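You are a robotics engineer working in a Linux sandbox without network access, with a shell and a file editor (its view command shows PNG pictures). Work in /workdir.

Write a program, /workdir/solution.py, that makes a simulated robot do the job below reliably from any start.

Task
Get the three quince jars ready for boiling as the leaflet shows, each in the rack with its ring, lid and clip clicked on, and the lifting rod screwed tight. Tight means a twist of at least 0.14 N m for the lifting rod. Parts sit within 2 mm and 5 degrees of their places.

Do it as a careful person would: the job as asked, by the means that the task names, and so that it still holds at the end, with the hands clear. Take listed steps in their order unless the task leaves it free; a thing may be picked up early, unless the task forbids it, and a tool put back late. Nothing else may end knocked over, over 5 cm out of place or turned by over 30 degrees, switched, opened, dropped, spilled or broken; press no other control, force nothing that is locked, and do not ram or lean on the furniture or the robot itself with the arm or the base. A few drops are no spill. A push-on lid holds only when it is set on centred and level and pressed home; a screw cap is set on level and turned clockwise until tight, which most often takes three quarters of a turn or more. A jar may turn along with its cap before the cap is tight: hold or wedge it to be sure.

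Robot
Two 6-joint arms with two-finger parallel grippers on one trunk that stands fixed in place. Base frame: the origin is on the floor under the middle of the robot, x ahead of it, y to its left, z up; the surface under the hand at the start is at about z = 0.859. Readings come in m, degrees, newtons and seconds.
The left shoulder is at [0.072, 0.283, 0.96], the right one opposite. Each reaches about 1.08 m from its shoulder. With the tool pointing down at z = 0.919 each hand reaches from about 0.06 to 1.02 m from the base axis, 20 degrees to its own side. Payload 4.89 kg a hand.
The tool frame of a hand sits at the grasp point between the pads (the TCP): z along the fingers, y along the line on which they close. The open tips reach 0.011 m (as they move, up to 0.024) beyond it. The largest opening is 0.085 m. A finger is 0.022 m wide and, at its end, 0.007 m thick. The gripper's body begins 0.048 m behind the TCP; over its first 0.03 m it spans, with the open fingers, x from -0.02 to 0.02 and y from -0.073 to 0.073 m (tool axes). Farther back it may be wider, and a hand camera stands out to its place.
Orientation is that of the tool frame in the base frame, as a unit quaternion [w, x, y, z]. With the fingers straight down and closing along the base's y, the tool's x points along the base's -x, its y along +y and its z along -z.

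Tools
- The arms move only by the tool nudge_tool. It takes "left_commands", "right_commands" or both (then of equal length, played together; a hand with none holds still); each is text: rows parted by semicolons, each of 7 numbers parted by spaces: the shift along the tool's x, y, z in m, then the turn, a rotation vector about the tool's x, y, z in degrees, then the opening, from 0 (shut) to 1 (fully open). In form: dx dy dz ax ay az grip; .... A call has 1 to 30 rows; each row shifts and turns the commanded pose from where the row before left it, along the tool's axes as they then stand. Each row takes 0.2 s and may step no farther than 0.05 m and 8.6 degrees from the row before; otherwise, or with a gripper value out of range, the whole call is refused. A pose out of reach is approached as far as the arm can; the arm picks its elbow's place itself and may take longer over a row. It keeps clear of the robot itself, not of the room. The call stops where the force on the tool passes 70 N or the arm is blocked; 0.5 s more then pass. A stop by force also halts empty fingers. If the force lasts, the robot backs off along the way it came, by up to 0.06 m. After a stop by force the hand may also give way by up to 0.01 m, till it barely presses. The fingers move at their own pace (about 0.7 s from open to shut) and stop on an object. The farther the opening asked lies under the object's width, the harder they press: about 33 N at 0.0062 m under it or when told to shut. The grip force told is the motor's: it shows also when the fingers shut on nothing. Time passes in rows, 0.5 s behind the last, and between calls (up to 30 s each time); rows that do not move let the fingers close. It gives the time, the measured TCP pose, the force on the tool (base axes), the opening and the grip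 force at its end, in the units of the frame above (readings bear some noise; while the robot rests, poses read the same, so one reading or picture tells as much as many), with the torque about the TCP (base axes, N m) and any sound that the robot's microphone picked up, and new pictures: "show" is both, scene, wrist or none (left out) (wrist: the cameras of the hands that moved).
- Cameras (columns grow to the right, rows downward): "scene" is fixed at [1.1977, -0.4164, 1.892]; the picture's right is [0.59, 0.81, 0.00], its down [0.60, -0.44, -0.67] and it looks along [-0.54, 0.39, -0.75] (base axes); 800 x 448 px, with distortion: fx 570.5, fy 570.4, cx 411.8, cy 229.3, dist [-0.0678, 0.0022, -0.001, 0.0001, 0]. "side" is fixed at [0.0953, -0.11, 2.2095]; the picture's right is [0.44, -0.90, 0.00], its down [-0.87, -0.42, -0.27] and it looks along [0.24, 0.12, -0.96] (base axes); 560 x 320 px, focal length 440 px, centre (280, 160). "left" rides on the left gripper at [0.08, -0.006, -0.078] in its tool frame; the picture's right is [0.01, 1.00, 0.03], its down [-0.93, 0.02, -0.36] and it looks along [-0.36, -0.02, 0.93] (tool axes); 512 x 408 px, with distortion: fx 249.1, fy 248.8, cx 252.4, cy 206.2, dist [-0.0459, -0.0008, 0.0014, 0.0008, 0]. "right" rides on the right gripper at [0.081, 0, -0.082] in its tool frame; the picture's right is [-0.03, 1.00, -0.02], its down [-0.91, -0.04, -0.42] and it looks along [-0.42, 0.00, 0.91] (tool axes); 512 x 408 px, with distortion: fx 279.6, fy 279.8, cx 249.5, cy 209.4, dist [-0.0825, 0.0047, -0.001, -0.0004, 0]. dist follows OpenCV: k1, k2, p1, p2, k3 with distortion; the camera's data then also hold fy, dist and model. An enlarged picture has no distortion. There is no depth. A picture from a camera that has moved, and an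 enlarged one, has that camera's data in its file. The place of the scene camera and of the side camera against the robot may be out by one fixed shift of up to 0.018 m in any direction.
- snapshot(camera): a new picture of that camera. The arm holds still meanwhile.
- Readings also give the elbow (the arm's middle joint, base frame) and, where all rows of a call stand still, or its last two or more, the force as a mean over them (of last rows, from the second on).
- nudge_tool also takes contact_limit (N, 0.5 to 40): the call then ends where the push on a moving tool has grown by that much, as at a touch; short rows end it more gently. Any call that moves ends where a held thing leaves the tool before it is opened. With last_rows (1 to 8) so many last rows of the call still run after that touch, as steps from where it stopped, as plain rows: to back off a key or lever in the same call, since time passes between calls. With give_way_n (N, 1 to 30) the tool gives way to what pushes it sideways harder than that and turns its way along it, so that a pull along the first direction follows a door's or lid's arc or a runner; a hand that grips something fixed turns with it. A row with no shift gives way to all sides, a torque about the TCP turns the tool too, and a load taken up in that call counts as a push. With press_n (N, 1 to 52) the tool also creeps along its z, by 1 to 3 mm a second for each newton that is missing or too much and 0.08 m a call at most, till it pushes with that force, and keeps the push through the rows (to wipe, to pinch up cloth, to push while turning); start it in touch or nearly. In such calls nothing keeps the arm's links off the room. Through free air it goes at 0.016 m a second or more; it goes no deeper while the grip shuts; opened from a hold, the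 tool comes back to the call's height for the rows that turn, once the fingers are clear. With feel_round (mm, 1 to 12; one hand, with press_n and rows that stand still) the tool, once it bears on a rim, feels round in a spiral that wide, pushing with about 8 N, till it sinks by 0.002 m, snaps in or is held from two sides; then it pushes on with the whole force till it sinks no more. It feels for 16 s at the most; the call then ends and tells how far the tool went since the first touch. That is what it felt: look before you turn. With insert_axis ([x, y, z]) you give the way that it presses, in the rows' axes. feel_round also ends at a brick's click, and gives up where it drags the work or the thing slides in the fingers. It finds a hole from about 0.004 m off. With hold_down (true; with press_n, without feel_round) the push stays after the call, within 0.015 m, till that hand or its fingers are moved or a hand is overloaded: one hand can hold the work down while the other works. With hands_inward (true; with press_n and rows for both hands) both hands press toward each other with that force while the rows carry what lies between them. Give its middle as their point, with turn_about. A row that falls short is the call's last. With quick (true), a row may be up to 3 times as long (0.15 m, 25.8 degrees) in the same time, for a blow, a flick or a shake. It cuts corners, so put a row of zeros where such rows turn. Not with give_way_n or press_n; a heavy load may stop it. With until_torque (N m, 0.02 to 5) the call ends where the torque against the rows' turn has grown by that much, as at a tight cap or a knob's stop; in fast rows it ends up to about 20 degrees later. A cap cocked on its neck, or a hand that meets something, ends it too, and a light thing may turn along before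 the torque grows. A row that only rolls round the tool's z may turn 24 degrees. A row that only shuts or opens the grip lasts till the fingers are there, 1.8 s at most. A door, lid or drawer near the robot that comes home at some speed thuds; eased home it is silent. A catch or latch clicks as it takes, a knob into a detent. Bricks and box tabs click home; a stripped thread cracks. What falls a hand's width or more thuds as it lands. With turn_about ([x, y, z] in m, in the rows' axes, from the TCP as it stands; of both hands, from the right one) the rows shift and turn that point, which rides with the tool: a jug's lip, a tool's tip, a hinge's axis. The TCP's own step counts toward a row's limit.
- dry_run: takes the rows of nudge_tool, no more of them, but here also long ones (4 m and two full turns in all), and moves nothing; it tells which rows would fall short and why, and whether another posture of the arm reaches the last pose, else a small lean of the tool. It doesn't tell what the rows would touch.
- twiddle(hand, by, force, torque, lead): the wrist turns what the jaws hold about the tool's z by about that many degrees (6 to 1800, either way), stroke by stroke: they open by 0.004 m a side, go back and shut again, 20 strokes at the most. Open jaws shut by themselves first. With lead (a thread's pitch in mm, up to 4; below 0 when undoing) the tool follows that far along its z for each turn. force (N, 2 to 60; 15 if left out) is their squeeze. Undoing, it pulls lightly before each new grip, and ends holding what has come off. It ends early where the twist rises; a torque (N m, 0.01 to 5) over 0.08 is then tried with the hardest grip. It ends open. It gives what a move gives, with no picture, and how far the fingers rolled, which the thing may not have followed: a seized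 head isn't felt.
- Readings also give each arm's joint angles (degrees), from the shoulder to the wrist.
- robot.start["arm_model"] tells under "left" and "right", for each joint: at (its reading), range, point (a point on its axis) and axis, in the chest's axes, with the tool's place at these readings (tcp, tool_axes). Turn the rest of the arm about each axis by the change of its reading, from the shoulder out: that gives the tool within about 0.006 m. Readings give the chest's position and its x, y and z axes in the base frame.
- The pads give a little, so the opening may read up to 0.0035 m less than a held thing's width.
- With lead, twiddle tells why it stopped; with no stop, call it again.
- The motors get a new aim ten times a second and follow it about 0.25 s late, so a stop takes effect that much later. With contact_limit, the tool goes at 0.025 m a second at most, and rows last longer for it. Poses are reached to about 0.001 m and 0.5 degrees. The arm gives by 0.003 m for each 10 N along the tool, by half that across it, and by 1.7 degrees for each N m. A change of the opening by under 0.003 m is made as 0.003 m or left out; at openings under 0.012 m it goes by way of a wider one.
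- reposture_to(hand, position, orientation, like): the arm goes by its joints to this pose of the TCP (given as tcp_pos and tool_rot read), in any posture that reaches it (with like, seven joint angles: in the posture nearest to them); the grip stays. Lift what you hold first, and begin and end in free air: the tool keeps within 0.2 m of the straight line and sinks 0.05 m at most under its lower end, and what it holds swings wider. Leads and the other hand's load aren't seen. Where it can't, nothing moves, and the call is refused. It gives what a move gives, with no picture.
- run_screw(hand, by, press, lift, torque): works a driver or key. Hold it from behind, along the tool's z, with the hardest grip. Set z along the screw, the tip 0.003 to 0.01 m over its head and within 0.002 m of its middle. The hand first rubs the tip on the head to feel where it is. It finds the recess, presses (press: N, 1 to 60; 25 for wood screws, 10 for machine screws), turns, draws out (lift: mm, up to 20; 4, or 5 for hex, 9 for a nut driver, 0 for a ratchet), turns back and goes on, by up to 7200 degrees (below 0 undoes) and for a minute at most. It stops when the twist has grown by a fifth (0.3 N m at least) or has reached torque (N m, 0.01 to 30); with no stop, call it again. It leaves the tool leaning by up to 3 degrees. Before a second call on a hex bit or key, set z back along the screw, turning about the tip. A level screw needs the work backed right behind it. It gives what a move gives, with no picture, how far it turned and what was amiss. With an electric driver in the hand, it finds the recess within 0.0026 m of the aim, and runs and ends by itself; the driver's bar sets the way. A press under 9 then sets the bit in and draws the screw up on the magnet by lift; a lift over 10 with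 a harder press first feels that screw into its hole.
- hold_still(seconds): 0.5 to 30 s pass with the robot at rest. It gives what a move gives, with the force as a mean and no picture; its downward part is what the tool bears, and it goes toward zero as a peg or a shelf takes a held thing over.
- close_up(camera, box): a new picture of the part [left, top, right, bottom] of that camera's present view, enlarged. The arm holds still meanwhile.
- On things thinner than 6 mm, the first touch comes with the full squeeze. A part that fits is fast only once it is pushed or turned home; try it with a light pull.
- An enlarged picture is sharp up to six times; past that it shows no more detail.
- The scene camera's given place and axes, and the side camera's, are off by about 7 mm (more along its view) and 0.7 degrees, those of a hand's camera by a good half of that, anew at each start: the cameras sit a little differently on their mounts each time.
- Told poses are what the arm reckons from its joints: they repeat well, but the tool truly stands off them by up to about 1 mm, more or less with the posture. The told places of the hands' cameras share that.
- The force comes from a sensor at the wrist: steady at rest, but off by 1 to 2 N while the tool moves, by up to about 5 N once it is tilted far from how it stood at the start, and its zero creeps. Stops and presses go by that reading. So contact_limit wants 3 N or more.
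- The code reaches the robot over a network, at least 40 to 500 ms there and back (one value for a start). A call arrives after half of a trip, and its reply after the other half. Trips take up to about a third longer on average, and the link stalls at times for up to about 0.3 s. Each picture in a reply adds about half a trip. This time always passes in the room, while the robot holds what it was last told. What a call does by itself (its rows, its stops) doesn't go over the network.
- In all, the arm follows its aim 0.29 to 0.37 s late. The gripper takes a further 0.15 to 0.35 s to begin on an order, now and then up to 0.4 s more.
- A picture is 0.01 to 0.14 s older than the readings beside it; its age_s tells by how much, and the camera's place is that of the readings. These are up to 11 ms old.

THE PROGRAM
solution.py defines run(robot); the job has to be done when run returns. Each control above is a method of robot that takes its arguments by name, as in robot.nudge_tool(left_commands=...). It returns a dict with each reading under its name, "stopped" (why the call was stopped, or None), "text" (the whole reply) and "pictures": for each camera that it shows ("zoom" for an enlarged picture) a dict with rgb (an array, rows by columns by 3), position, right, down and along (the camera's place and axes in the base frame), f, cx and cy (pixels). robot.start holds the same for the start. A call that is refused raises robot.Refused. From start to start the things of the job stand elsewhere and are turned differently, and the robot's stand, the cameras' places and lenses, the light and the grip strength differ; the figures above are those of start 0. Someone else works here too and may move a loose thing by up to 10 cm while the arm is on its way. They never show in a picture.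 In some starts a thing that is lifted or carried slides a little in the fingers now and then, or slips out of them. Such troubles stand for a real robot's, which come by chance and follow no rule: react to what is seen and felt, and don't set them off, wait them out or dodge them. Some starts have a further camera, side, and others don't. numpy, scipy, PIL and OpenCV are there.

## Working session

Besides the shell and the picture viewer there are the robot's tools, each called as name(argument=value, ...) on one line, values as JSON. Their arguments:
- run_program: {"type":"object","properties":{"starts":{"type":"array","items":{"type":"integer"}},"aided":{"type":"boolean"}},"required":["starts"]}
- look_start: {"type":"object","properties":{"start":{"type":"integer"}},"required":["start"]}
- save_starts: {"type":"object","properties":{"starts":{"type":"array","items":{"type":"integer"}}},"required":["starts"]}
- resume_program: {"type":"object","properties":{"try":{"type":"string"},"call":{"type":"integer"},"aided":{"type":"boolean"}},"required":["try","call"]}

Start 0 reads:
t: 0.0
left_tcp_pos: [0.5083, 0.3259, 1.1545]
left_tool_rot: [0.0, -0.001, 1.0, 0.0]
left_force: [0.0, 0.0, 0.0]
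left_torque: [0.0, 0.0, 0.0]
left_grip_width: 0.0853
left_finger_force: 0.1
left_joint angles: [-5.1, -7.2, 0.0, 95.1, 87.8, 90.0, -5.1]
left_elbow: [0.0069, 0.408, 1.3822]
right_tcp_pos: [0.5489, -0.1157, 1.1411]
right_tool_rot: [0.0, 0.001, 1.0, 0.001]
right_force: [0.0, 0.0, 0.0]
right_torque: [0.0, 0.0, 0.0]
right_grip_width: 0.0853
right_finger_force: 0.2
right_joint angles: [18.4, 9.2, 0.0, 80.3, 89.5, 89.9, 18.5]
right_elbow: [0.1219, -0.3921, 1.38]
chest position: [-0.0, -0.0001, 0.9602]
chest axes: [[1.0, 0.0002, 0.0], [-0.0002, 1.0, 0.0], [0.0, 0.0, 1.0]]
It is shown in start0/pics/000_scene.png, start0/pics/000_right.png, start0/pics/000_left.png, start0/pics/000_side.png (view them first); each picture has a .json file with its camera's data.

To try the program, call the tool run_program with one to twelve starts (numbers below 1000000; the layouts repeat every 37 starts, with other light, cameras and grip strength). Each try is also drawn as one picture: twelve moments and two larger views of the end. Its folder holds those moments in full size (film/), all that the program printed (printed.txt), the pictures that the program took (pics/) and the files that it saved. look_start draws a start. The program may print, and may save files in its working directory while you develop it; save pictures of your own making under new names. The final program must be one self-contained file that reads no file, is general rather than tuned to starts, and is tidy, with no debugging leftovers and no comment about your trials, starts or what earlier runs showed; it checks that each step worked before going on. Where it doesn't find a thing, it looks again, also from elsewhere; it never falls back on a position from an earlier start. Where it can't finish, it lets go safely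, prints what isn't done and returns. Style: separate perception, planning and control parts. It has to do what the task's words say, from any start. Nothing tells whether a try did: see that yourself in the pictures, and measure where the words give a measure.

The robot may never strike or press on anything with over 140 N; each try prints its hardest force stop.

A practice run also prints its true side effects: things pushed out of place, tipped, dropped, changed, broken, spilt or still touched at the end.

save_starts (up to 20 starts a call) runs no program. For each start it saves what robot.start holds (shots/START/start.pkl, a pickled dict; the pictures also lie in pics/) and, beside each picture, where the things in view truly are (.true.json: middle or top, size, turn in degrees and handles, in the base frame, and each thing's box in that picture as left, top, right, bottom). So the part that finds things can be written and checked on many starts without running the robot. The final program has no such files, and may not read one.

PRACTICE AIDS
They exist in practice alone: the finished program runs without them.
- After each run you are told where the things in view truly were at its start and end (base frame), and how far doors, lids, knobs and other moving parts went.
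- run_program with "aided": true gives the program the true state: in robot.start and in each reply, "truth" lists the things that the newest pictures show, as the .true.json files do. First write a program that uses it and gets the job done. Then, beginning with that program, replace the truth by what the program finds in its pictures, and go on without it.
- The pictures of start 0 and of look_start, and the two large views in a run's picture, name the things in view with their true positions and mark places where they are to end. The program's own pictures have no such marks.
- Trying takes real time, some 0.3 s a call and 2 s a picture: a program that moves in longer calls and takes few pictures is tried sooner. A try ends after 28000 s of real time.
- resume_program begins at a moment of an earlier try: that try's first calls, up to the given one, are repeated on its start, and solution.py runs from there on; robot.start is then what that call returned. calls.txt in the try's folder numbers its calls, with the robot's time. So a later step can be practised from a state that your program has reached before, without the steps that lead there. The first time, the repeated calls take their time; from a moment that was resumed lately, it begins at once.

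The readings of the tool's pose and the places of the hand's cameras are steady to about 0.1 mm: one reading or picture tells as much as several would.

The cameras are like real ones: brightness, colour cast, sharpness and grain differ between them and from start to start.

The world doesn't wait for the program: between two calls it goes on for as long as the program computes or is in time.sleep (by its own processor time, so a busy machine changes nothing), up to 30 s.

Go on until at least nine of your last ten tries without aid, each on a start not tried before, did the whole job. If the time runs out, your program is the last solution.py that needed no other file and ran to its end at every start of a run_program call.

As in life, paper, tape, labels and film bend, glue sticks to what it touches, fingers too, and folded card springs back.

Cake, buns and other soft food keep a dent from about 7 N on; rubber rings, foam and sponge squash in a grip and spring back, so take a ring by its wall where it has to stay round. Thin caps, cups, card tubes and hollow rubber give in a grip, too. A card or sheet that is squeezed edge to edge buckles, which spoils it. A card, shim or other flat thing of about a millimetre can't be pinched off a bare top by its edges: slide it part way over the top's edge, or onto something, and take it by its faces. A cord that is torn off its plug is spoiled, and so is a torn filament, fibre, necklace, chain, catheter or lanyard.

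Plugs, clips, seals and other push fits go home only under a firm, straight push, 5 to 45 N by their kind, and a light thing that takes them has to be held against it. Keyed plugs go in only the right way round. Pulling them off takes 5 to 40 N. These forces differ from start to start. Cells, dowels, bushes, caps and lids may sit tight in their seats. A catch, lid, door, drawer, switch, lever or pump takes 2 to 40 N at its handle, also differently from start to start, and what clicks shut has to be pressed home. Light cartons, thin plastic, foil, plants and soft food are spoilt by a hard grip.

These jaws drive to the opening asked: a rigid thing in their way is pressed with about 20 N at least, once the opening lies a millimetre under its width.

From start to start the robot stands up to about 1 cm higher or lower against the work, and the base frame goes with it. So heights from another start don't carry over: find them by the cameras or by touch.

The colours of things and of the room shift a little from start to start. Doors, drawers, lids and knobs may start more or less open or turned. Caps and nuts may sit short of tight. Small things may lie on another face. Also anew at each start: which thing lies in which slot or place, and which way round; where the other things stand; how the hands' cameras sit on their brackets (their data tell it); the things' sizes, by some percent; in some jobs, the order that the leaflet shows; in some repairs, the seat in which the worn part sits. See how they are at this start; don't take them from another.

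```bash
cd /workdir; ls -laR . | head -60; cat start0/pics/*.json
```

```text
.:
total 16
drwxr-xr-x  4 agent agent 4096 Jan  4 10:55 .
drwxr-xr-x 22 root  root  4096 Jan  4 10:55 ..
drwxr-xr-x  2 agent agent 4096 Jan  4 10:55 pics
drwxr-xr-x  3 agent agent 4096 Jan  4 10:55 start0

./pics:
total 8
drwxr-xr-x 2 agent agent 4096 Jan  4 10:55 .
drwxr-xr-x 4 agent agent 4096 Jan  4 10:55 ..

./start0:
total 12
drwxr-xr-x 3 agent agent 4096 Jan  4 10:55 .
drwxr-xr-x 4 agent agent 4096 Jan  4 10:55 ..
drwxr-xr-x 2 agent agent 4096 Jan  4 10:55 pics

./start0/pics:
total 1568
drwxr-xr-x 2 agent agent   4096 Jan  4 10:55 .
drwxr-xr-x 3 agent agent   4096 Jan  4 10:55 ..
-rw-r--r-- 1 agent agent    278 Jan  1  1970 000_left.json
-rw-r--r-- 1 agent agent 343920 Jan  1  1970 000_left.png
-rw-r--r-- 1 agent agent    277 Jan  1  1970 000_right.json
-rw-r--r-- 1 agent agent 333368 Jan  1  1970 000_right.png
-rw-r--r-- 1 agent agent    274 Jan  1  1970 000_scene.json
-rw-r--r-- 1 agent agent 582833 Jan  1  1970 000_scene.png
-rw-r--r-- 1 agent agent    197 Jan  1  1970 000_side.json
-rw-r--r-- 1 agent agent 312608 Jan  1  1970 000_side.png
{"position": [0.428, 0.3203, 1.2333], "right": [-0.0155, 0.9994, -0.0323], "down": [0.9343, 0.0259, 0.3553], "along": [0.3559, -0.0246, -0.9342], "f": 249.1, "cx": 252.4, "cy": 206.2, "fy": 248.8, "dist": [-0.0459, -0.0008, 0.0014, 0.0008, 0], "model": "radial", "age_s": 0.037}{"position": [0.4678, -0.1153, 1.2235], "right": [0.0353, 0.9992, 0.0196], "down": [0.9065, -0.0403, 0.4202], "along": [0.4206, 0.003, -0.9072], "f": 279.6, "cx": 249.5, "cy": 209.4, "fy": 279.8, "dist": [-0.0825, 0.0047, -0.001, -0.0004, 0], "model": "radial", "age_s": 0.029}{"position": [1.1977, -0.4164, 1.892], "right": [0.5898, 0.8075, 0.0], "down": [0.602, -0.4397, -0.6665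], "along": [-0.5382, 0.3931, -0.7455], "f": 570.5, "cx": 411.8, "cy": 229.3, "fy": 570.4, "dist": [-0.0678, 0.0022, -0.001, 0.0001, 0], "model": "radial", "age_s": 0.083}{"position": [0.0953, -0.11, 2.2095], "right": [0.4356, -0.9002, 0.0], "down": [-0.8672, -0.4196, -0.2682], "along": [0.2415, 0.1168, -0.9634], "f": 439.6, "cx": 280.0, "cy": 160.0, "age_s": 0.086}
```

View /workdir/start0/pics/000_scene.png

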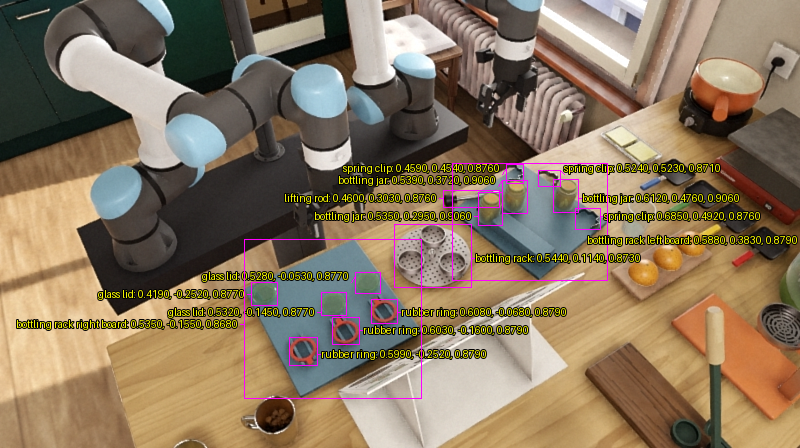

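View /workdir/start0/pics/000_right.png

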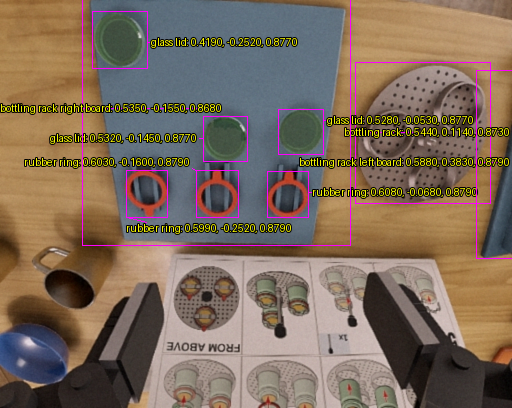

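View /workdir/start0/pics/000_left.png

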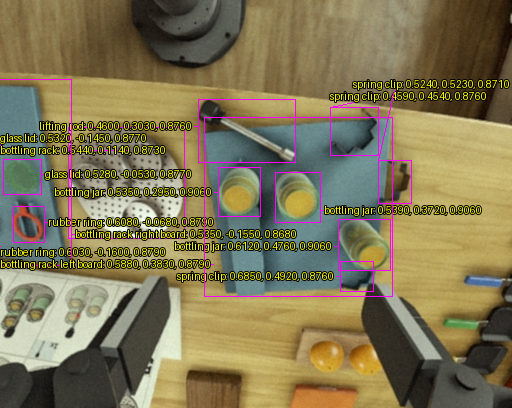

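View /workdir/start0/pics/000_side.png

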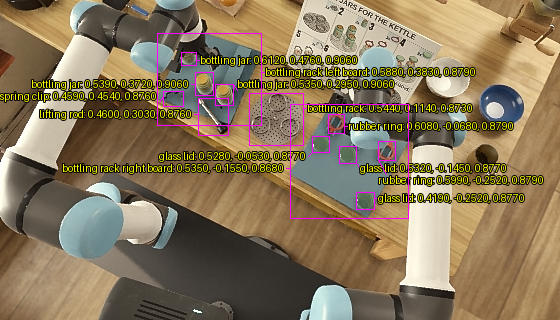

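save_starts(starts=[0,1,2,3,4,5,6,7,8,9,10,11,12,13,14,15,16,17,18,19])

```text
shots/0: start.pkl, pics/000_scene.true.json, pics/000_right.true.json, pics/000_left.true.json, pics/000_side.true.json
shots/1: start.pkl, pics/000_scene.true.json, pics/000_right.true.json, pics/000_left.true.json, pics/000_side.true.json
shots/2: start.pkl, pics/000_scene.true.json, pics/000_right.true.json, pics/000_left.true.json, pics/000_side.true.json
shots/3: start.pkl, pics/000_scene.true.json, pics/000_right.true.json, pics/000_left.true.json, pics/000_side.true.json
shots/4: start.pkl, pics/000_scene.true.json, pics/000_right.true.json, pics/000_left.true.json, pics/000_side.true.json
shots/5: start.pkl, pics/000_scene.true.json, pics/000_right.true.json, pics/000_left.true.json, pics/000_side.true.json
shots/6: start.pkl, pics/000_scene.true.json, pics/000_right.true.json, pics/000_left.true.json, pics/000_side.true.json
shots/7: start.pkl, pics/000_scene.true.json, pics/000_right.true.json, pics/000_left.true.json, pics/000_side.true.json
shots/8: start.pkl, pics/000_scene.true.json, pics/000_right.true.json, pics/000_left.true.json, pics/000_side.true.json
shots/9: start.pkl, pics/000_scene.true.json, pics/000_right.true.json, pics/000_left.true.json, pics/000_side.true.json
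shots/10: start.pkl, pics/000_scene.true.json, pics/000_right.true.json, pics/000_left.true.json, pics/000_side.true.json
shots/11: start.pkl, pics/000_scene.true.json, pics/000_right.true.json, pics/000_left.true.json, pics/000_side.true.json
shots/12: start.pkl, pics/000_scene.true.json, pics/000_right.true.json, pics/000_left.true.json, pics/000_side.true.json
shots/13: start.pkl, pics/000_scene.true.json, pics/000_right.true.json, pics/000_left.true.json, pics/000_side.true.json
shots/14: start.pkl, pics/000_scene.true.json, pics/000_right.true.json, pics/000_left.true.json, pics/000_side.true.json
shots/15: start.pkl, pics/000_scene.true.json, pics/000_right.true.json, pics/000_left.true.json, pics/000_side.true.json
shots/16: start.pkl, pics/000_scene.true.json, pics/000_right.true.json, pics/000_left.true.json, pics/000_side.true.json
shots/17: start.pkl, pics/000_scene.true.json, pics/000_right.true.json, pics/000_left.true.json, pics/000_side.true.json
shots/18: start.pkl, pics/000_scene.true.json, pics/000_right.true.json, pics/000_left.true.json, pics/000_side.true.json
shots/19: start.pkl, pics/000_scene.true.json, pics/000_right.true.json, pics/000_left.true.json, pics/000_side.true.json
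```

```bash
cd /workdir; ls -R shots | head -40; cat shots/0/pics/*scene*.true.json; nproc; free -g; python3 -V; pip list 2>/dev/null
```

```text
shots:
0
1
10
11
12
13
14
15
16
17
18
19
2
3
4
5
6
7
8
9

shots/0:
pics
start.pkl

shots/0/pics:
000_left.json
000_left.png
000_left.true.json
000_right.json
000_right.png
000_right.true.json
000_scene.json
000_scene.png
000_scene.true.json
000_side.json
000_side.png
000_side.true.json

{"time_s": 0.0, "things": [{"name": "bottling rack", "centre": [0.544, 0.114, 0.873], "size": [0.179, 0.179, 0.029], "yaw": 170.0, "tilt": 0, "foot_top_z": [0.859, 0.888], "box": [394, 224, 471, 287]}, {"name": "bottling jar", "centre": [0.539, 0.372, 0.906], "size": [0.053, 0.053, 0.071], "yaw": 119.0, "tilt": 0, "foot_top_z": [0.87, 0.941], "box": [502, 180, 527, 213]}, {"name": "rubber ring", "centre": [0.608, -0.068, 0.879], "size": [0.064, 0.053, 0.003], "yaw": 179.0, "tilt": 0, "foot_top_z": [0.878, 0.881], "box": [371, 299, 397, 323]}, {"name": "glass lid", "centre": [0.528, -0.053, 0.877], "size": [0.053, 0.053, 0.014], "yaw": 16.0, "tilt": 0, "foot_top_z": [0.87, 0.884], "box": [355, 272, 380, 293]}, {"name": "bottling jar", "centre": [0.612, 0.476, 0.906], "size": [0.053, 0.053, 0.071], "yaw": -76.0, "tilt": 0, "foot_top_z": [0.87, 0.941], "box": [553, 179, 578, 212]}, {"name": "rubber ring", "centre": [0.603, -0.16, 0.879], "size": [0.064, 0.053, 0.003], "yaw": 176.0, "tilt": 0, "foot_top_z": [0.878, 0.881], "box": [332, 317, 359, 344]}, {"name": "glass lid", "centre": [0.532, -0.145, 0.877], "size": [0.053, 0.053, 0.014], "yaw": 50.0, "tilt": 0, "foot_top_z": [0.87, 0.884], "box": [321, 292, 346, 315]}, {"name": "bottling jar", "centre": [0.535, 0.295, 0.906], "size": [0.053, 0.053, 0.071], "yaw": -152.0, "tilt": 0, "foot_top_z": [0.87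, 0.941], "box": [478, 192, 502, 225]}, {"name": "rubber ring", "centre": [0.599, -0.252, 0.879], "size": [0.064, 0.053, 0.003], "yaw": -4.0, "tilt": 0, "foot_top_z": [0.878, 0.881], "box": [289, 337, 317, 365]}, {"name": "glass lid", "centre": [0.419, -0.252, 0.877], "size": [0.053, 0.053, 0.014], "yaw": 151.0, "tilt": 0, "foot_top_z": [0.87, 0.884], "box": [251, 282, 277, 305]}, {"name": "spring clip", "centre": [0.459, 0.454, 0.876], "size": [0.062, 0.012, 0.039], "yaw": 142.0, "tilt": 90, "foot_top_z": [0.87, 0.882], "box": [506, 164, 523, 183]}, {"name": "spring clip", "centre": [0.685, 0.492, 0.876], "size": [0.062, 0.012, 0.039], "yaw": 170.0, "tilt": 90, "foot_top_z": [0.87, 0.882], "box": [575, 208, 600, 229]}, {"name": "spring clip", "centre": [0.524, 0.523, 0.871], "size": [0.062, 0.012, 0.039], "yaw": 177.0, "tilt": 110, "foot_top_z": [0.857, 0.885], "box": [538, 170, 560, 186]}, {"name": "lifting rod", "centre": [0.46, 0.303, 0.876], "size": [0.031, 0.031, 0.141], "yaw": -115.0, "tilt": 92, "foot_top_z": [0.858, 0.894], "box": [443, 190, 499, 207]}, {"name": "bottling rack right board", "centre": [0.535, -0.155, 0.868], "size": [0.278, 0.299, 0.019], "yaw": -94.0, "tilt": 0, "foot_top_z": [0.859, 0.878], "box": [244, 239, 421, 398]}, {"name": "bottling rack left board", "centre": [0.588, 0.383, 0.879], "size": [0.263, 0.282, 0.041], "yaw": -85.0, "tilt": 0, "foot_top_z": [0.859, 0.899], "box": [452, 163, 607, 280]}]}2
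               total        used        free      shared  buff/cache   available
Mem:               3           0           3           0           0           3
Swap:              0           0           0
Python 3.13.15
```

```bash
cd /workdir; python3 -c "
import pickle, json, numpy, scipy, cv2, PIL
print(numpy.__version__, scipy.__version__, cv2.__version__, PIL.__version__)
s=pickle.load(open('shots/0/start.pkl','rb'))
for k,v in s.items():
    if k=='pictures':
        for c,p in v.items(): print(c,{a:(b.shape if a=='rgb' else b) for a,b in p.items()})
    else: print(k,v)
"; python3 -c "import torch" ; python3 -c "import sklearn"; python3 -c "import matplotlib"; python3 -c "import numba"; which gcc g++ cc clang; df -h .
```

```text
2.3.5 1.16.1 4.12.0 12.3.0
stopped None
text t: 0.0
left_tcp_pos: [0.5083, 0.3259, 1.1545]
left_tool_rot: [0.0, -0.001, 1.0, 0.0]
left_force: [0.0, 0.0, 0.0]
left_torque: [0.0, 0.0, 0.0]
left_grip_width: 0.0853
left_finger_force: 0.1
left_joint angles: [-5.1, -7.2, 0.0, 95.1, 87.8, 90.0, -5.1]
left_elbow: [0.0069, 0.408, 1.3822]
right_tcp_pos: [0.5489, -0.1157, 1.1411]
right_tool_rot: [0.0, 0.001, 1.0, 0.001]
right_force: [0.0, 0.0, 0.0]
right_torque: [0.0, 0.0, 0.0]
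right_grip_width: 0.0853
right_finger_force: 0.2
right_joint angles: [18.4, 9.2, 0.0, 80.3, 89.5, 89.9, 18.5]
right_elbow: [0.1219, -0.3921, 1.38]
chest position: [-0.0, -0.0001, 0.9602]
chest axes: [[1.0, 0.0002, 0.0], [-0.0002, 1.0, 0.0], [0.0, 0.0, 1.0]]
t 0.0
left_tcp_pos [0.5083, 0.3259, 1.1545]
left_tool_rot [0.0, -0.001, 1.0, 0.0]
left_force [0.0, 0.0, 0.0]
left_torque [0.0, 0.0, 0.0]
left_grip_width 0.0853
left_finger_force 0.1
left_joint angles [-5.1, -7.2, 0.0, 95.1, 87.8, 90.0, -5.1]
left_elbow [0.0069, 0.408, 1.3822]
right_tcp_pos [0.5489, -0.1157, 1.1411]
right_tool_rot [0.0, 0.001, 1.0, 0.001]
right_force [0.0, 0.0, 0.0]
right_torque [0.0, 0.0, 0.0]
right_grip_width 0.0853
right_finger_force 0.2
right_joint angles [18.4, 9.2, 0.0, 80.3, 89.5, 89.9, 18.5]
right_elbow [0.1219, -0.3921, 1.38]
chest position [-0.0, -0.0001, 0.9602]
chest axes [[1.0, 0.0002, 0.0], [-0.0002, 1.0, 0.0], [0.0, 0.0, 1.0]]
scene {'position': array([ 1.1977, -0.4164,  1.892 ]), 'right': array([0.5898, 0.8075, 0.    ]), 'down': array([ 0.602 , -0.4397, -0.6665]), 'along': array([-0.5382,  0.3931, -0.7455]), 'f': 570.5, 'cx': 411.8, 'cy': 229.3, 'fy': 570.4, 'dist': array([-0.0678,  0.0022, -0.001 ,  0.0001,  0.    ]), 'model': 'radial', 'age_s': 0.083, 'rgb': (448, 800, 3)}
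right {'position': array([ 0.4678, -0.1153,  1.2235]), 'right': array([0.0353, 0.9992, 0.0196]), 'down': array([ 0.9065, -0.0403,  0.4202]), 'along': array([ 0.4206,  0.003 , -0.9072]), 'f': 279.6, 'cx': 249.5, 'cy': 209.4, 'fy': 279.8, 'dist': array([-0.0825,  0.0047, -0.001 , -0.0004,  0.    ]), 'model': 'radial', 'age_s': 0.029, 'rgb': (408, 512, 3)}
left {'position': array([0.428 , 0.3203, 1.2333]), 'right': array([-0.0155,  0.9994, -0.0323]), 'down': array([0.9343, 0.0259, 0.3553]), 'along': array([ 0.3559, -0.0246, -0.9342]), 'f': 249.1, 'cx': 252.4, 'cy': 206.2, 'fy': 248.8, 'dist': array([-0.0459, -0.0008,  0.0014,  0.0008,  0.    ]), 'model': 'radial', 'age_s': 0.037, 'rgb': (408, 512, 3)}
side {'position': array([ 0.0953, -0.11  ,  2.2095]), 'right': array([ 0.4356, -0.9002,  0.    ]), 'down': array([-0.8672, -0.4196, -0.2682]), 'along': array([ 0.2415,  0.1168, -0.9634]), 'f': 439.6, 'cx': 280.0, 'cy': 160.0, 'age_s': 0.086, 'rgb': (320, 560, 3)}
arm_model {'left': {'at': [-5.14, -7.22, 0.0, 95.06, 87.81, 90.0, -5.09], 'range': [[-170.0, 170.0], [-95.0, 112.0], [0.0, 0.0], [2.0, 164.0], [-66.0, 273.0], [-170.0, 170.0], [-175.0, 175.0]], 'point': [[0.06, 0.42, 0.0], [0.0724, 0.2826, 0.0], [0.0724, 0.2826, 0.0], [0.0074, 0.4082, 0.4216], [0.3975, 0.4434, 0.4364], [0.4089, 0.3169, 0.4364], [0.5085, 0.3258, 0.3364]], 'axis': [[0.0, 0.0, -1.0], [-0.0896, 0.996, 0.0], [0.0, 0.0, 0.0], [-0.0896, 0.996, 0.0], [0.0896, -0.996, 0.0], [0.996, 0.0896, -0.0004], [0.0004, 0.0001, 1.0]], 'slides': [False, False, False, False, False, False, False], 'tcp': [0.5084, 0.3258, 0.1944], 'tool_axes': [[-1.0, -0.0009, 0.0004], [-0.0009, 1.0, -0.0001], [-0.0004, -0.0001, -1.0]]}, 'right': {'at': [18.43, 9.21, 0.0, 80.26, 89.49, 89.94, 18.5], 'range': [[-170.0, 170.0], [-95.0, 112.0],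 [0.0, 0.0], [2.0, 164.0], [-66.0, 273.0], [-170.0, 170.0], [-175.0, 175.0]], 'point': [[0.06, -0.42, 0.0], [0.0164, -0.2891, 0.0], [0.0164, -0.2891, 0.0], [0.1224, -0.3919, 0.4195], [0.4942, -0.268, 0.4231], [0.4541, -0.1475, 0.4231], [0.549, -0.1157, 0.3232]], 'axis': [[0.0, 0.0, 1.0], [-0.3161, 0.9487, 0.0], [0.0, 0.0, 0.0], [-0.3161, 0.9487, 0.0], [0.3161, -0.9487, 0.0], [-0.9487, -0.3161, -0.0003], [-0.0001, 0.0011, -1.0]], 'slides': [False, False, False, False, False, False, False], 'tcp': [0.549, -0.1156, 0.1811], 'tool_axes': [[-1.0, 0.0014, 0.0001], [0.0014, 1.0, 0.0011], [-0.0001, 0.0011, -1.0]]}}
Filesystem      Size  Used Avail Use% Mounted on
/dev/vda        252G  1.4G   80G   2% /Traceback (most recent call last):
  File "<string>", line 1, in <module>
    import torch
ModuleNotFoundError: No module named 'torch'
Traceback (most recent call last):
  File "<string>", line 1, in <module>
    import sklearn
ModuleNotFoundError: No module named 'sklearn'
Traceback (most recent call last):
  File "<string>", line 1, in <module>
    import matplotlib
ModuleNotFoundError: No module named 'matplotlib'
Traceback (most recent call last):
  File "<string>", line 1, in <module>
    import numba
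ModuleNotFoundError: No module named 'numba'
which: no gcc in (/usr/local/sbin:/usr/local/bin:/usr/sbin:/usr/bin:/sbin:/bin)
which: no g++ in (/usr/local/sbin:/usr/local/bin:/usr/sbin:/usr/bin:/sbin:/bin)
which: no cc in (/usr/local/sbin:/usr/local/bin:/usr/sbin:/usr/bin:/sbin:/bin)
which: no clang in (/usr/local/sbin:/usr/local/bin:/usr/sbin:/usr/bin:/sbin:/bin)
```

save_starts(starts=[20,21,22,23,24,25,26,27,28,29,30,31,32,33,34,35,36,37,38,39])

```text
shots/20: start.pkl, pics/000_scene.true.json, pics/000_right.true.json, pics/000_left.true.json, pics/000_side.true.json
shots/21: start.pkl, pics/000_scene.true.json, pics/000_right.true.json, pics/000_left.true.json, pics/000_side.true.json
shots/22: start.pkl, pics/000_scene.true.json, pics/000_right.true.json, pics/000_left.true.json, pics/000_side.true.json
shots/23: start.pkl, pics/000_scene.true.json, pics/000_right.true.json, pics/000_left.true.json, pics/000_side.true.json
shots/24: start.pkl, pics/000_scene.true.json, pics/000_right.true.json, pics/000_left.true.json, pics/000_side.true.json
shots/25: start.pkl, pics/000_scene.true.json, pics/000_right.true.json, pics/000_left.true.json, pics/000_side.true.json
shots/26: start.pkl, pics/000_scene.true.json, pics/000_right.true.json, pics/000_left.true.json, pics/000_side.true.json
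shots/27: start.pkl, pics/000_scene.true.json, pics/000_right.true.json, pics/000_left.true.json, pics/000_side.true.json
shots/28: start.pkl, pics/000_scene.true.json, pics/000_right.true.json, pics/000_left.true.json, pics/000_side.true.json
shots/29: start.pkl, pics/000_scene.true.json, pics/000_right.true.json, pics/000_left.true.json, pics/000_side.true.json
shots/30: start.pkl, pics/000_scene.true.json, pics/000_right.true.json, pics/000_left.true.json, pics/000_side.true.json
shots/31: start.pkl, pics/000_scene.true.json, pics/000_right.true.json, pics/000_left.true.json, pics/000_side.true.json
shots/32: start.pkl, pics/000_scene.true.json, pics/000_right.true.json, pics/000_left.true.json, pics/000_side.true.json
shots/33: start.pkl, pics/000_scene.true.json, pics/000_right.true.json, pics/000_left.true.json, pics/000_side.true.json
shots/34: start.pkl, pics/000_scene.true.json, pics/000_right.true.json, pics/000_left.true.json, pics/000_side.true.json
shots/35: start.pkl, pics/000_scene.true.json, pics/000_right.true.json, pics/000_left.true.json, pics/000_side.true.json
shots/36: start.pkl, pics/000_scene.true.json, pics/000_right.true.json, pics/000_left.true.json, pics/000_side.true.json
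shots/37: start.pkl, pics/000_scene.true.json, pics/000_right.true.json, pics/000_left.true.json, pics/000_side.true.json
shots/38: start.pkl, pics/000_scene.true.json, pics/000_right.true.json, pics/000_left.true.json, pics/000_side.true.json
shots/39: start.pkl, pics/000_scene.true.json, pics/000_right.true.json, pics/000_left.true.json, pics/000_side.true.json
```

```bash
cd /workdir; mkdir -p dev view; cat > dev/mont.py <<'E'
import pickle, numpy as np, cv2, sys
def load(i): return pickle.load(open(f'/workdir/shots/{i}/start.pkl','rb'))
def montage(ims, cols, out=None):
    h=max(i.shape[0] for i in ims); w=max(i.shape[1] for i in ims)
    rows=(len(ims)+cols-1)//cols
    M=np.zeros((rows*h,cols*w,3),np.uint8)
    for k,i in enumerate(ims):
        r,c=divmod(k,cols); M[r*h:r*h+i.shape[0],c*w:c*w+i.shape[1]]=i
    if out: cv2.imwrite(out,M[...,::-1])
    return M
E
python3 -c "
import sys; sys.path.insert(0,'dev')
from mont import *
import json
for a in (0,):
    montage([load(i)['pictures']['scene']['rgb'] for i in range(1,7)],2,'view/m.png')
for i in range(40):
    s=load(i)
    th={}
    for c in s['pictures']:
        for t in json.load(open(f'shots/{i}/pics/000_{c}.true.json'))['things']:
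            th[(t['name'],tuple(t['centre']))]=t
    print(i,list(s['pictures']),s['left_tcp_pos'],s['right_tcp_pos'],len(th), s['pictures']['scene']['position'], s['pictures']['left']['f'], s['pictures']['right']['f'])
    for k,t in sorted(th.items()):
        if 'rack' in k[0] and i<12: print('   ',k,t['size'],t['yaw'],t['foot_top_z'])
"
```

```text
0 ['scene', 'right', 'left', 'side'] [0.5083, 0.3259, 1.1545] [0.5489, -0.1157, 1.1411] 16 [ 1.1977 -0.4164  1.892 ] 249.1 279.6
    ('bottling rack', (0.544, 0.114, 0.873)) [0.179, 0.179, 0.029] 170.0 [0.859, 0.888]
    ('bottling rack left board', (0.588, 0.383, 0.879)) [0.263, 0.282, 0.041] -85.0 [0.859, 0.899]
    ('bottling rack right board', (0.535, -0.155, 0.868)) [0.278, 0.299, 0.019] -94.0 [0.859, 0.878]
1 ['scene', 'right', 'left', 'side'] [0.5518, 0.0988, 1.1128] [0.4745, -0.298, 1.1303] 16 [0.9771 0.1113 1.7302] 238.8 314.7
    ('bottling rack', (0.562, -0.021, 0.882)) [0.173, 0.173, 0.028] 114.0 [0.868, 0.896]
    ('bottling rack left board', (0.554, 0.257, 0.888)) [0.254, 0.273, 0.04] -93.0 [0.868, 0.907]
    ('bottling rack right board', (0.508, -0.277, 0.878)) [0.263, 0.274, 0.02] -97.0 [0.868, 0.887]
2 ['scene', 'right', 'left', 'side'] [0.5171, 0.2174, 1.1849] [0.5088, -0.2345, 1.1235] 16 [ 0.1177 -0.2264  1.7706] 290.2 297.6
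    ('bottling rack', (0.617, 0.106, 0.872)) [0.174, 0.174, 0.028] -73.0 [0.858, 0.886]
    ('bottling rack left board', (0.57, 0.378, 0.878)) [0.255, 0.274, 0.04] -77.0 [0.858, 0.898]
    ('bottling rack right board', (0.596, -0.156, 0.868)) [0.252, 0.284, 0.019] -90.0 [0.858, 0.878]
3 ['scene', 'right', 'left', 'side'] [0.5665, 0.3337, 1.1302] [0.5328, -0.1758, 1.1568] 16 [0.9182 0.701  1.7003] 233.8 277.1
    ('bottling rack', (0.63, 0.146, 0.884)) [0.182, 0.182, 0.03] -24.0 [0.87, 0.899]
    ('bottling rack left board', (0.659, 0.431, 0.89)) [0.267, 0.287, 0.041] -82.0 [0.869, 0.911]
    ('bottling rack right board', (0.689, -0.124, 0.879)) [0.278, 0.299, 0.019] -87.0 [0.869, 0.889]
4 ['scene', 'right', 'left', 'side'] [0.4638, 0.0971, 1.2028] [0.4795, -0.2895, 1.1449] 16 [0.3259 0.6902 1.4792] 245.5 283.2
    ('bottling rack', (0.62, -0.051, 0.874)) [0.173, 0.173, 0.028] -108.0 [0.86, 0.888]
    ('bottling rack left board', (0.684, 0.205, 0.88)) [0.254, 0.273, 0.04] -85.0 [0.86, 0.9]
    ('bottling rack right board', (0.626, -0.335, 0.871)) [0.278, 0.299, 0.021] -93.0 [0.86, 0.881]
5 ['scene', 'right', 'left', 'side'] [0.5312, 0.1779, 1.186] [0.5354, -0.3209, 1.1478] 16 [0.3642 0.8561 1.5514] 287.6 270.4
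    ('bottling rack', (0.606, 0.054, 0.875)) [0.17, 0.17, 0.028] 4.0 [0.861, 0.889]
    ('bottling rack left board', (0.688, 0.35, 0.88)) [0.25, 0.269, 0.039] -85.0 [0.861, 0.9]
    ('bottling rack right board', (0.68, -0.181, 0.871)) [0.261, 0.299, 0.021] -89.0 [0.861, 0.882]
6 ['scene', 'right', 'left', 'side'] [0.6411, 0.3366, 1.1041] [0.6053, -0.2227, 1.1043] 16 [0.9553 0.8542 1.932 ] 276.7 279.6
    ('bottling rack', (0.579, 0.083, 0.869)) [0.175, 0.175, 0.029] -82.0 [0.854, 0.883]
    ('bottling rack left board', (0.542, 0.395, 0.874)) [0.257, 0.276, 0.04] -81.0 [0.854, 0.894]
    ('bottling rack right board', (0.612, -0.178, 0.864)) [0.259, 0.304, 0.019] -88.0 [0.854, 0.873]
7 ['scene', 'right', 'left', 'side'] [0.5165, 0.217, 1.1583] [0.6193, -0.2657, 1.1172] 16 [ 0.1158 -0.3155  1.7196] 251.0 246.3
    ('bottling rack', (0.59, 0.076, 0.879)) [0.184, 0.184, 0.03] 129.0 [0.864, 0.894]
    ('bottling rack right board', (0.593, -0.18, 0.873)) [0.278, 0.287, 0.019] -92.0 [0.864, 0.883]
8 ['scene', 'right', 'left', 'side'] [0.6471, 0.3862, 1.0953] [0.5223, -0.2022, 1.1098] 16 [ 0.0189 -0.3301  1.7132] 260.6 257.6
    ('bottling rack', (0.568, 0.108, 0.866)) [0.178, 0.178, 0.029] -82.0 [0.851, 0.88]
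    ('bottling rack left board', (0.571, 0.376, 0.872)) [0.262, 0.281, 0.041] -99.0 [0.851, 0.892]
    ('bottling rack right board', (0.511, -0.176, 0.862)) [0.258, 0.293, 0.021] -96.0 [0.851, 0.872]
9 ['scene', 'right', 'left', 'side'] [0.4592, 0.122, 1.197] [0.5992, -0.3378, 1.173] 16 [0.2076 0.8557 1.5307] 276.5 282.3
    ('bottling rack', (0.513, 0.101, 0.877)) [0.177, 0.177, 0.029] -101.0 [0.862, 0.891]
    ('bottling rack right board', (0.522, -0.184, 0.873)) [0.265, 0.283, 0.021] -92.0 [0.862, 0.883]
10 ['scene', 'right', 'left', 'side'] [0.5744, 0.2424, 1.1787] [0.5248, -0.1967, 1.1407] 16 [ 1.0011 -0.3053  1.7369] 243.8 289.8
    ('bottling rack', (0.591, 0.058, 0.869)) [0.184, 0.184, 0.03] -63.0 [0.854, 0.884]
    ('bottling rack left board', (0.636, 0.311, 0.875)) [0.27, 0.29, 0.042] -85.0 [0.854, 0.896]
    ('bottling rack right board', (0.663, -0.228, 0.864)) [0.269, 0.281, 0.021] -77.0 [0.854, 0.875]
11 ['scene', 'right', 'left', 'side'] [0.4539, 0.1372, 1.19] [0.4941, -0.2646, 1.1894] 16 [0.343  0.7451 1.4855] 256.2 260.6
    ('bottling rack', (0.729, -0.001, 0.866)) [0.182, 0.182, 0.03] -87.0 [0.851, 0.881]
    ('bottling rack left board', (0.723, 0.277, 0.872)) [0.267, 0.287, 0.042] -101.0 [0.851, 0.893]
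    ('bottling rack right board', (0.688, -0.258, 0.861)) [0.286, 0.3, 0.019] -93.0 [0.851, 0.87]
12 ['scene', 'right', 'left', 'side'] [0.4529, 0.1403, 1.2147] [0.477, -0.2945, 1.1956] 16 [ 0.8336 -0.4244  1.7637] 255.3 298.4
13 ['scene', 'right', 'left', 'side'] [0.3845, 0.0507, 1.1925] [0.5336, -0.4781, 1.1797] 16 [0.3239 0.7668 1.5425] 267.5 251.8
14 ['scene', 'right', 'left', 'side'] [0.6043, 0.3156, 1.1074] [0.5821, -0.1642, 1.1302] 16 [ 0.0905 -0.2211  1.7981] 243.7 264.3
15 ['scene', 'right', 'left', 'side'] [0.6332, 0.2975, 1.117] [0.5016, -0.2505, 1.1106] 16 [-0.0402 -0.4014  1.6628] 276.9 227.5
16 ['scene', 'right', 'left', 'side'] [0.4772, 0.2942, 1.1926] [0.5904, -0.2026, 1.1381] 16 [1.2155 0.5284 1.5206] 244.4 258.4
17 ['scene', 'right', 'left', 'side'] [0.6013, 0.3129, 1.1454] [0.602, -0.1491, 1.1121] 16 [1.1758 0.143  1.5575] 248.1 305.4
18 ['scene', 'right', 'left', 'side'] [0.5387, 0.2882, 1.1987] [0.5116, -0.2289, 1.1323] 16 [0.9811 0.5076 1.6728] 303.4 279.0
19 ['scene', 'right', 'left', 'side'] [0.388, 0.0018, 1.1985] [0.5419, -0.4106, 1.103] 16 [0.2531 0.6553 1.5678] 242.5 247.8
20 ['scene', 'right', 'left', 'side'] [0.5218, 0.2047, 1.1425] [0.5074, -0.2388, 1.141] 16 [ 0.832  -0.395   1.7632] 294.2 277.6
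21 ['scene', 'right', 'left', 'side'] [0.6016, 0.3878, 1.0955] [0.5358, -0.1642, 1.1225] 16 [0.9774 0.5471 1.6722] 246.7 245.2
22 ['scene', 'right', 'left', 'side'] [0.5431, 0.1391, 1.1494] [0.4815, -0.3462, 1.1534] 16 [0.3337 0.7173 1.4751] 280.5 302.7
23 ['scene', 'right', 'left', 'side'] [0.5433, 0.3022, 1.1406] [0.5111, -0.2292, 1.178] 16 [-0.0062 -0.3833  1.6273] 274.7 261.0
24 ['scene', 'right', 'left', 'side'] [0.5359, 0.1648, 1.1069] [0.452, -0.3319, 1.164] 16 [ 0.3793 -0.7635  1.4925] 252.0 267.6
25 ['scene', 'right', 'left', 'side'] [0.473, 0.0339, 1.1247] [0.4903, -0.4354, 1.2013] 16 [1.2518 0.7607 1.7763] 255.0 256.0
26 ['scene', 'right', 'left', 'side'] [0.4921, 0.2681, 1.1549] [0.6277, -0.2593, 1.1314] 16 [ 0.9088 -0.4123  1.7101] 251.3 282.3
27 ['scene', 'right', 'left', 'side'] [0.5092, 0.3307, 1.2047] [0.4574, -0.1259, 1.192] 16 [0.0505 0.7628 1.5383] 269.0 305.8
28 ['scene', 'right', 'left', 'side'] [0.5475, 0.1213, 1.1378] [0.5066, -0.2399, 1.187] 16 [ 0.2988 -0.7443  1.4874] 275.0 234.1
29 ['scene', 'right', 'left', 'side'] [0.5485, 0.114, 1.1247] [0.5265, -0.423, 1.2119] 16 [ 0.0571 -0.4373  1.7737] 276.7 247.1
30 ['scene', 'right', 'left', 'side'] [0.4615, 0.1081, 1.1865] [0.5421, -0.3116, 1.1823] 16 [ 0.6783 -0.5214  1.7135] 260.6 267.4
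31 ['scene', 'right', 'left', 'side'] [0.5345, 0.1702, 1.1722] [0.5587, -0.3118, 1.0953] 16 [ 1.0873 -0.3826  1.5156] 277.3 277.5
32 ['scene', 'right', 'left', 'side'] [0.5471, 0.1216, 1.1237] [0.6364, -0.4917, 1.0938] 16 [ 0.1942 -0.4865  1.7254] 266.3 285.1
33 ['scene', 'right', 'left', 'side'] [0.5477, 0.2496, 1.1412] [0.5285, -0.1879, 1.151] 16 [0.9099 0.6464 1.677 ] 290.3 297.3
34 ['scene', 'right', 'left', 'side'] [0.5103, 0.2318, 1.1172] [0.561, -0.2619, 1.1972] 16 [ 0.0648 -0.3497  1.7499] 247.5 269.2
35 ['scene', 'right', 'left', 'side'] [0.5439, 0.1375, 1.1123] [0.5135, -0.2243, 1.1743] 16 [ 0.1816 -0.663   1.4944] 251.3 263.3
36 ['scene', 'right', 'left', 'side'] [0.5818, 0.326, 1.1502] [0.609, -0.2777, 1.1197] 16 [0.0206 0.7875 1.5283] 249.9 289.1
37 ['scene', 'right', 'left', 'side'] [0.5063, 0.2405, 1.1147] [0.5403, -0.1497, 1.1173] 16 [ 0.0151 -0.3322  1.6659] 239.2 282.2
38 ['scene', 'right', 'left', 'side'] [0.5436, 0.137, 1.1075] [0.5415, -0.4039, 1.1097] 16 [-0.2557  0.8179  2.2911] 304.4 260.4
39 ['scene', 'right', 'left', 'side'] [0.5757, 0.2699, 1.1146] [0.5791, -0.2383, 1.1518] 16 [1.2507 0.0818 1.597 ] 277.8 242.4
```

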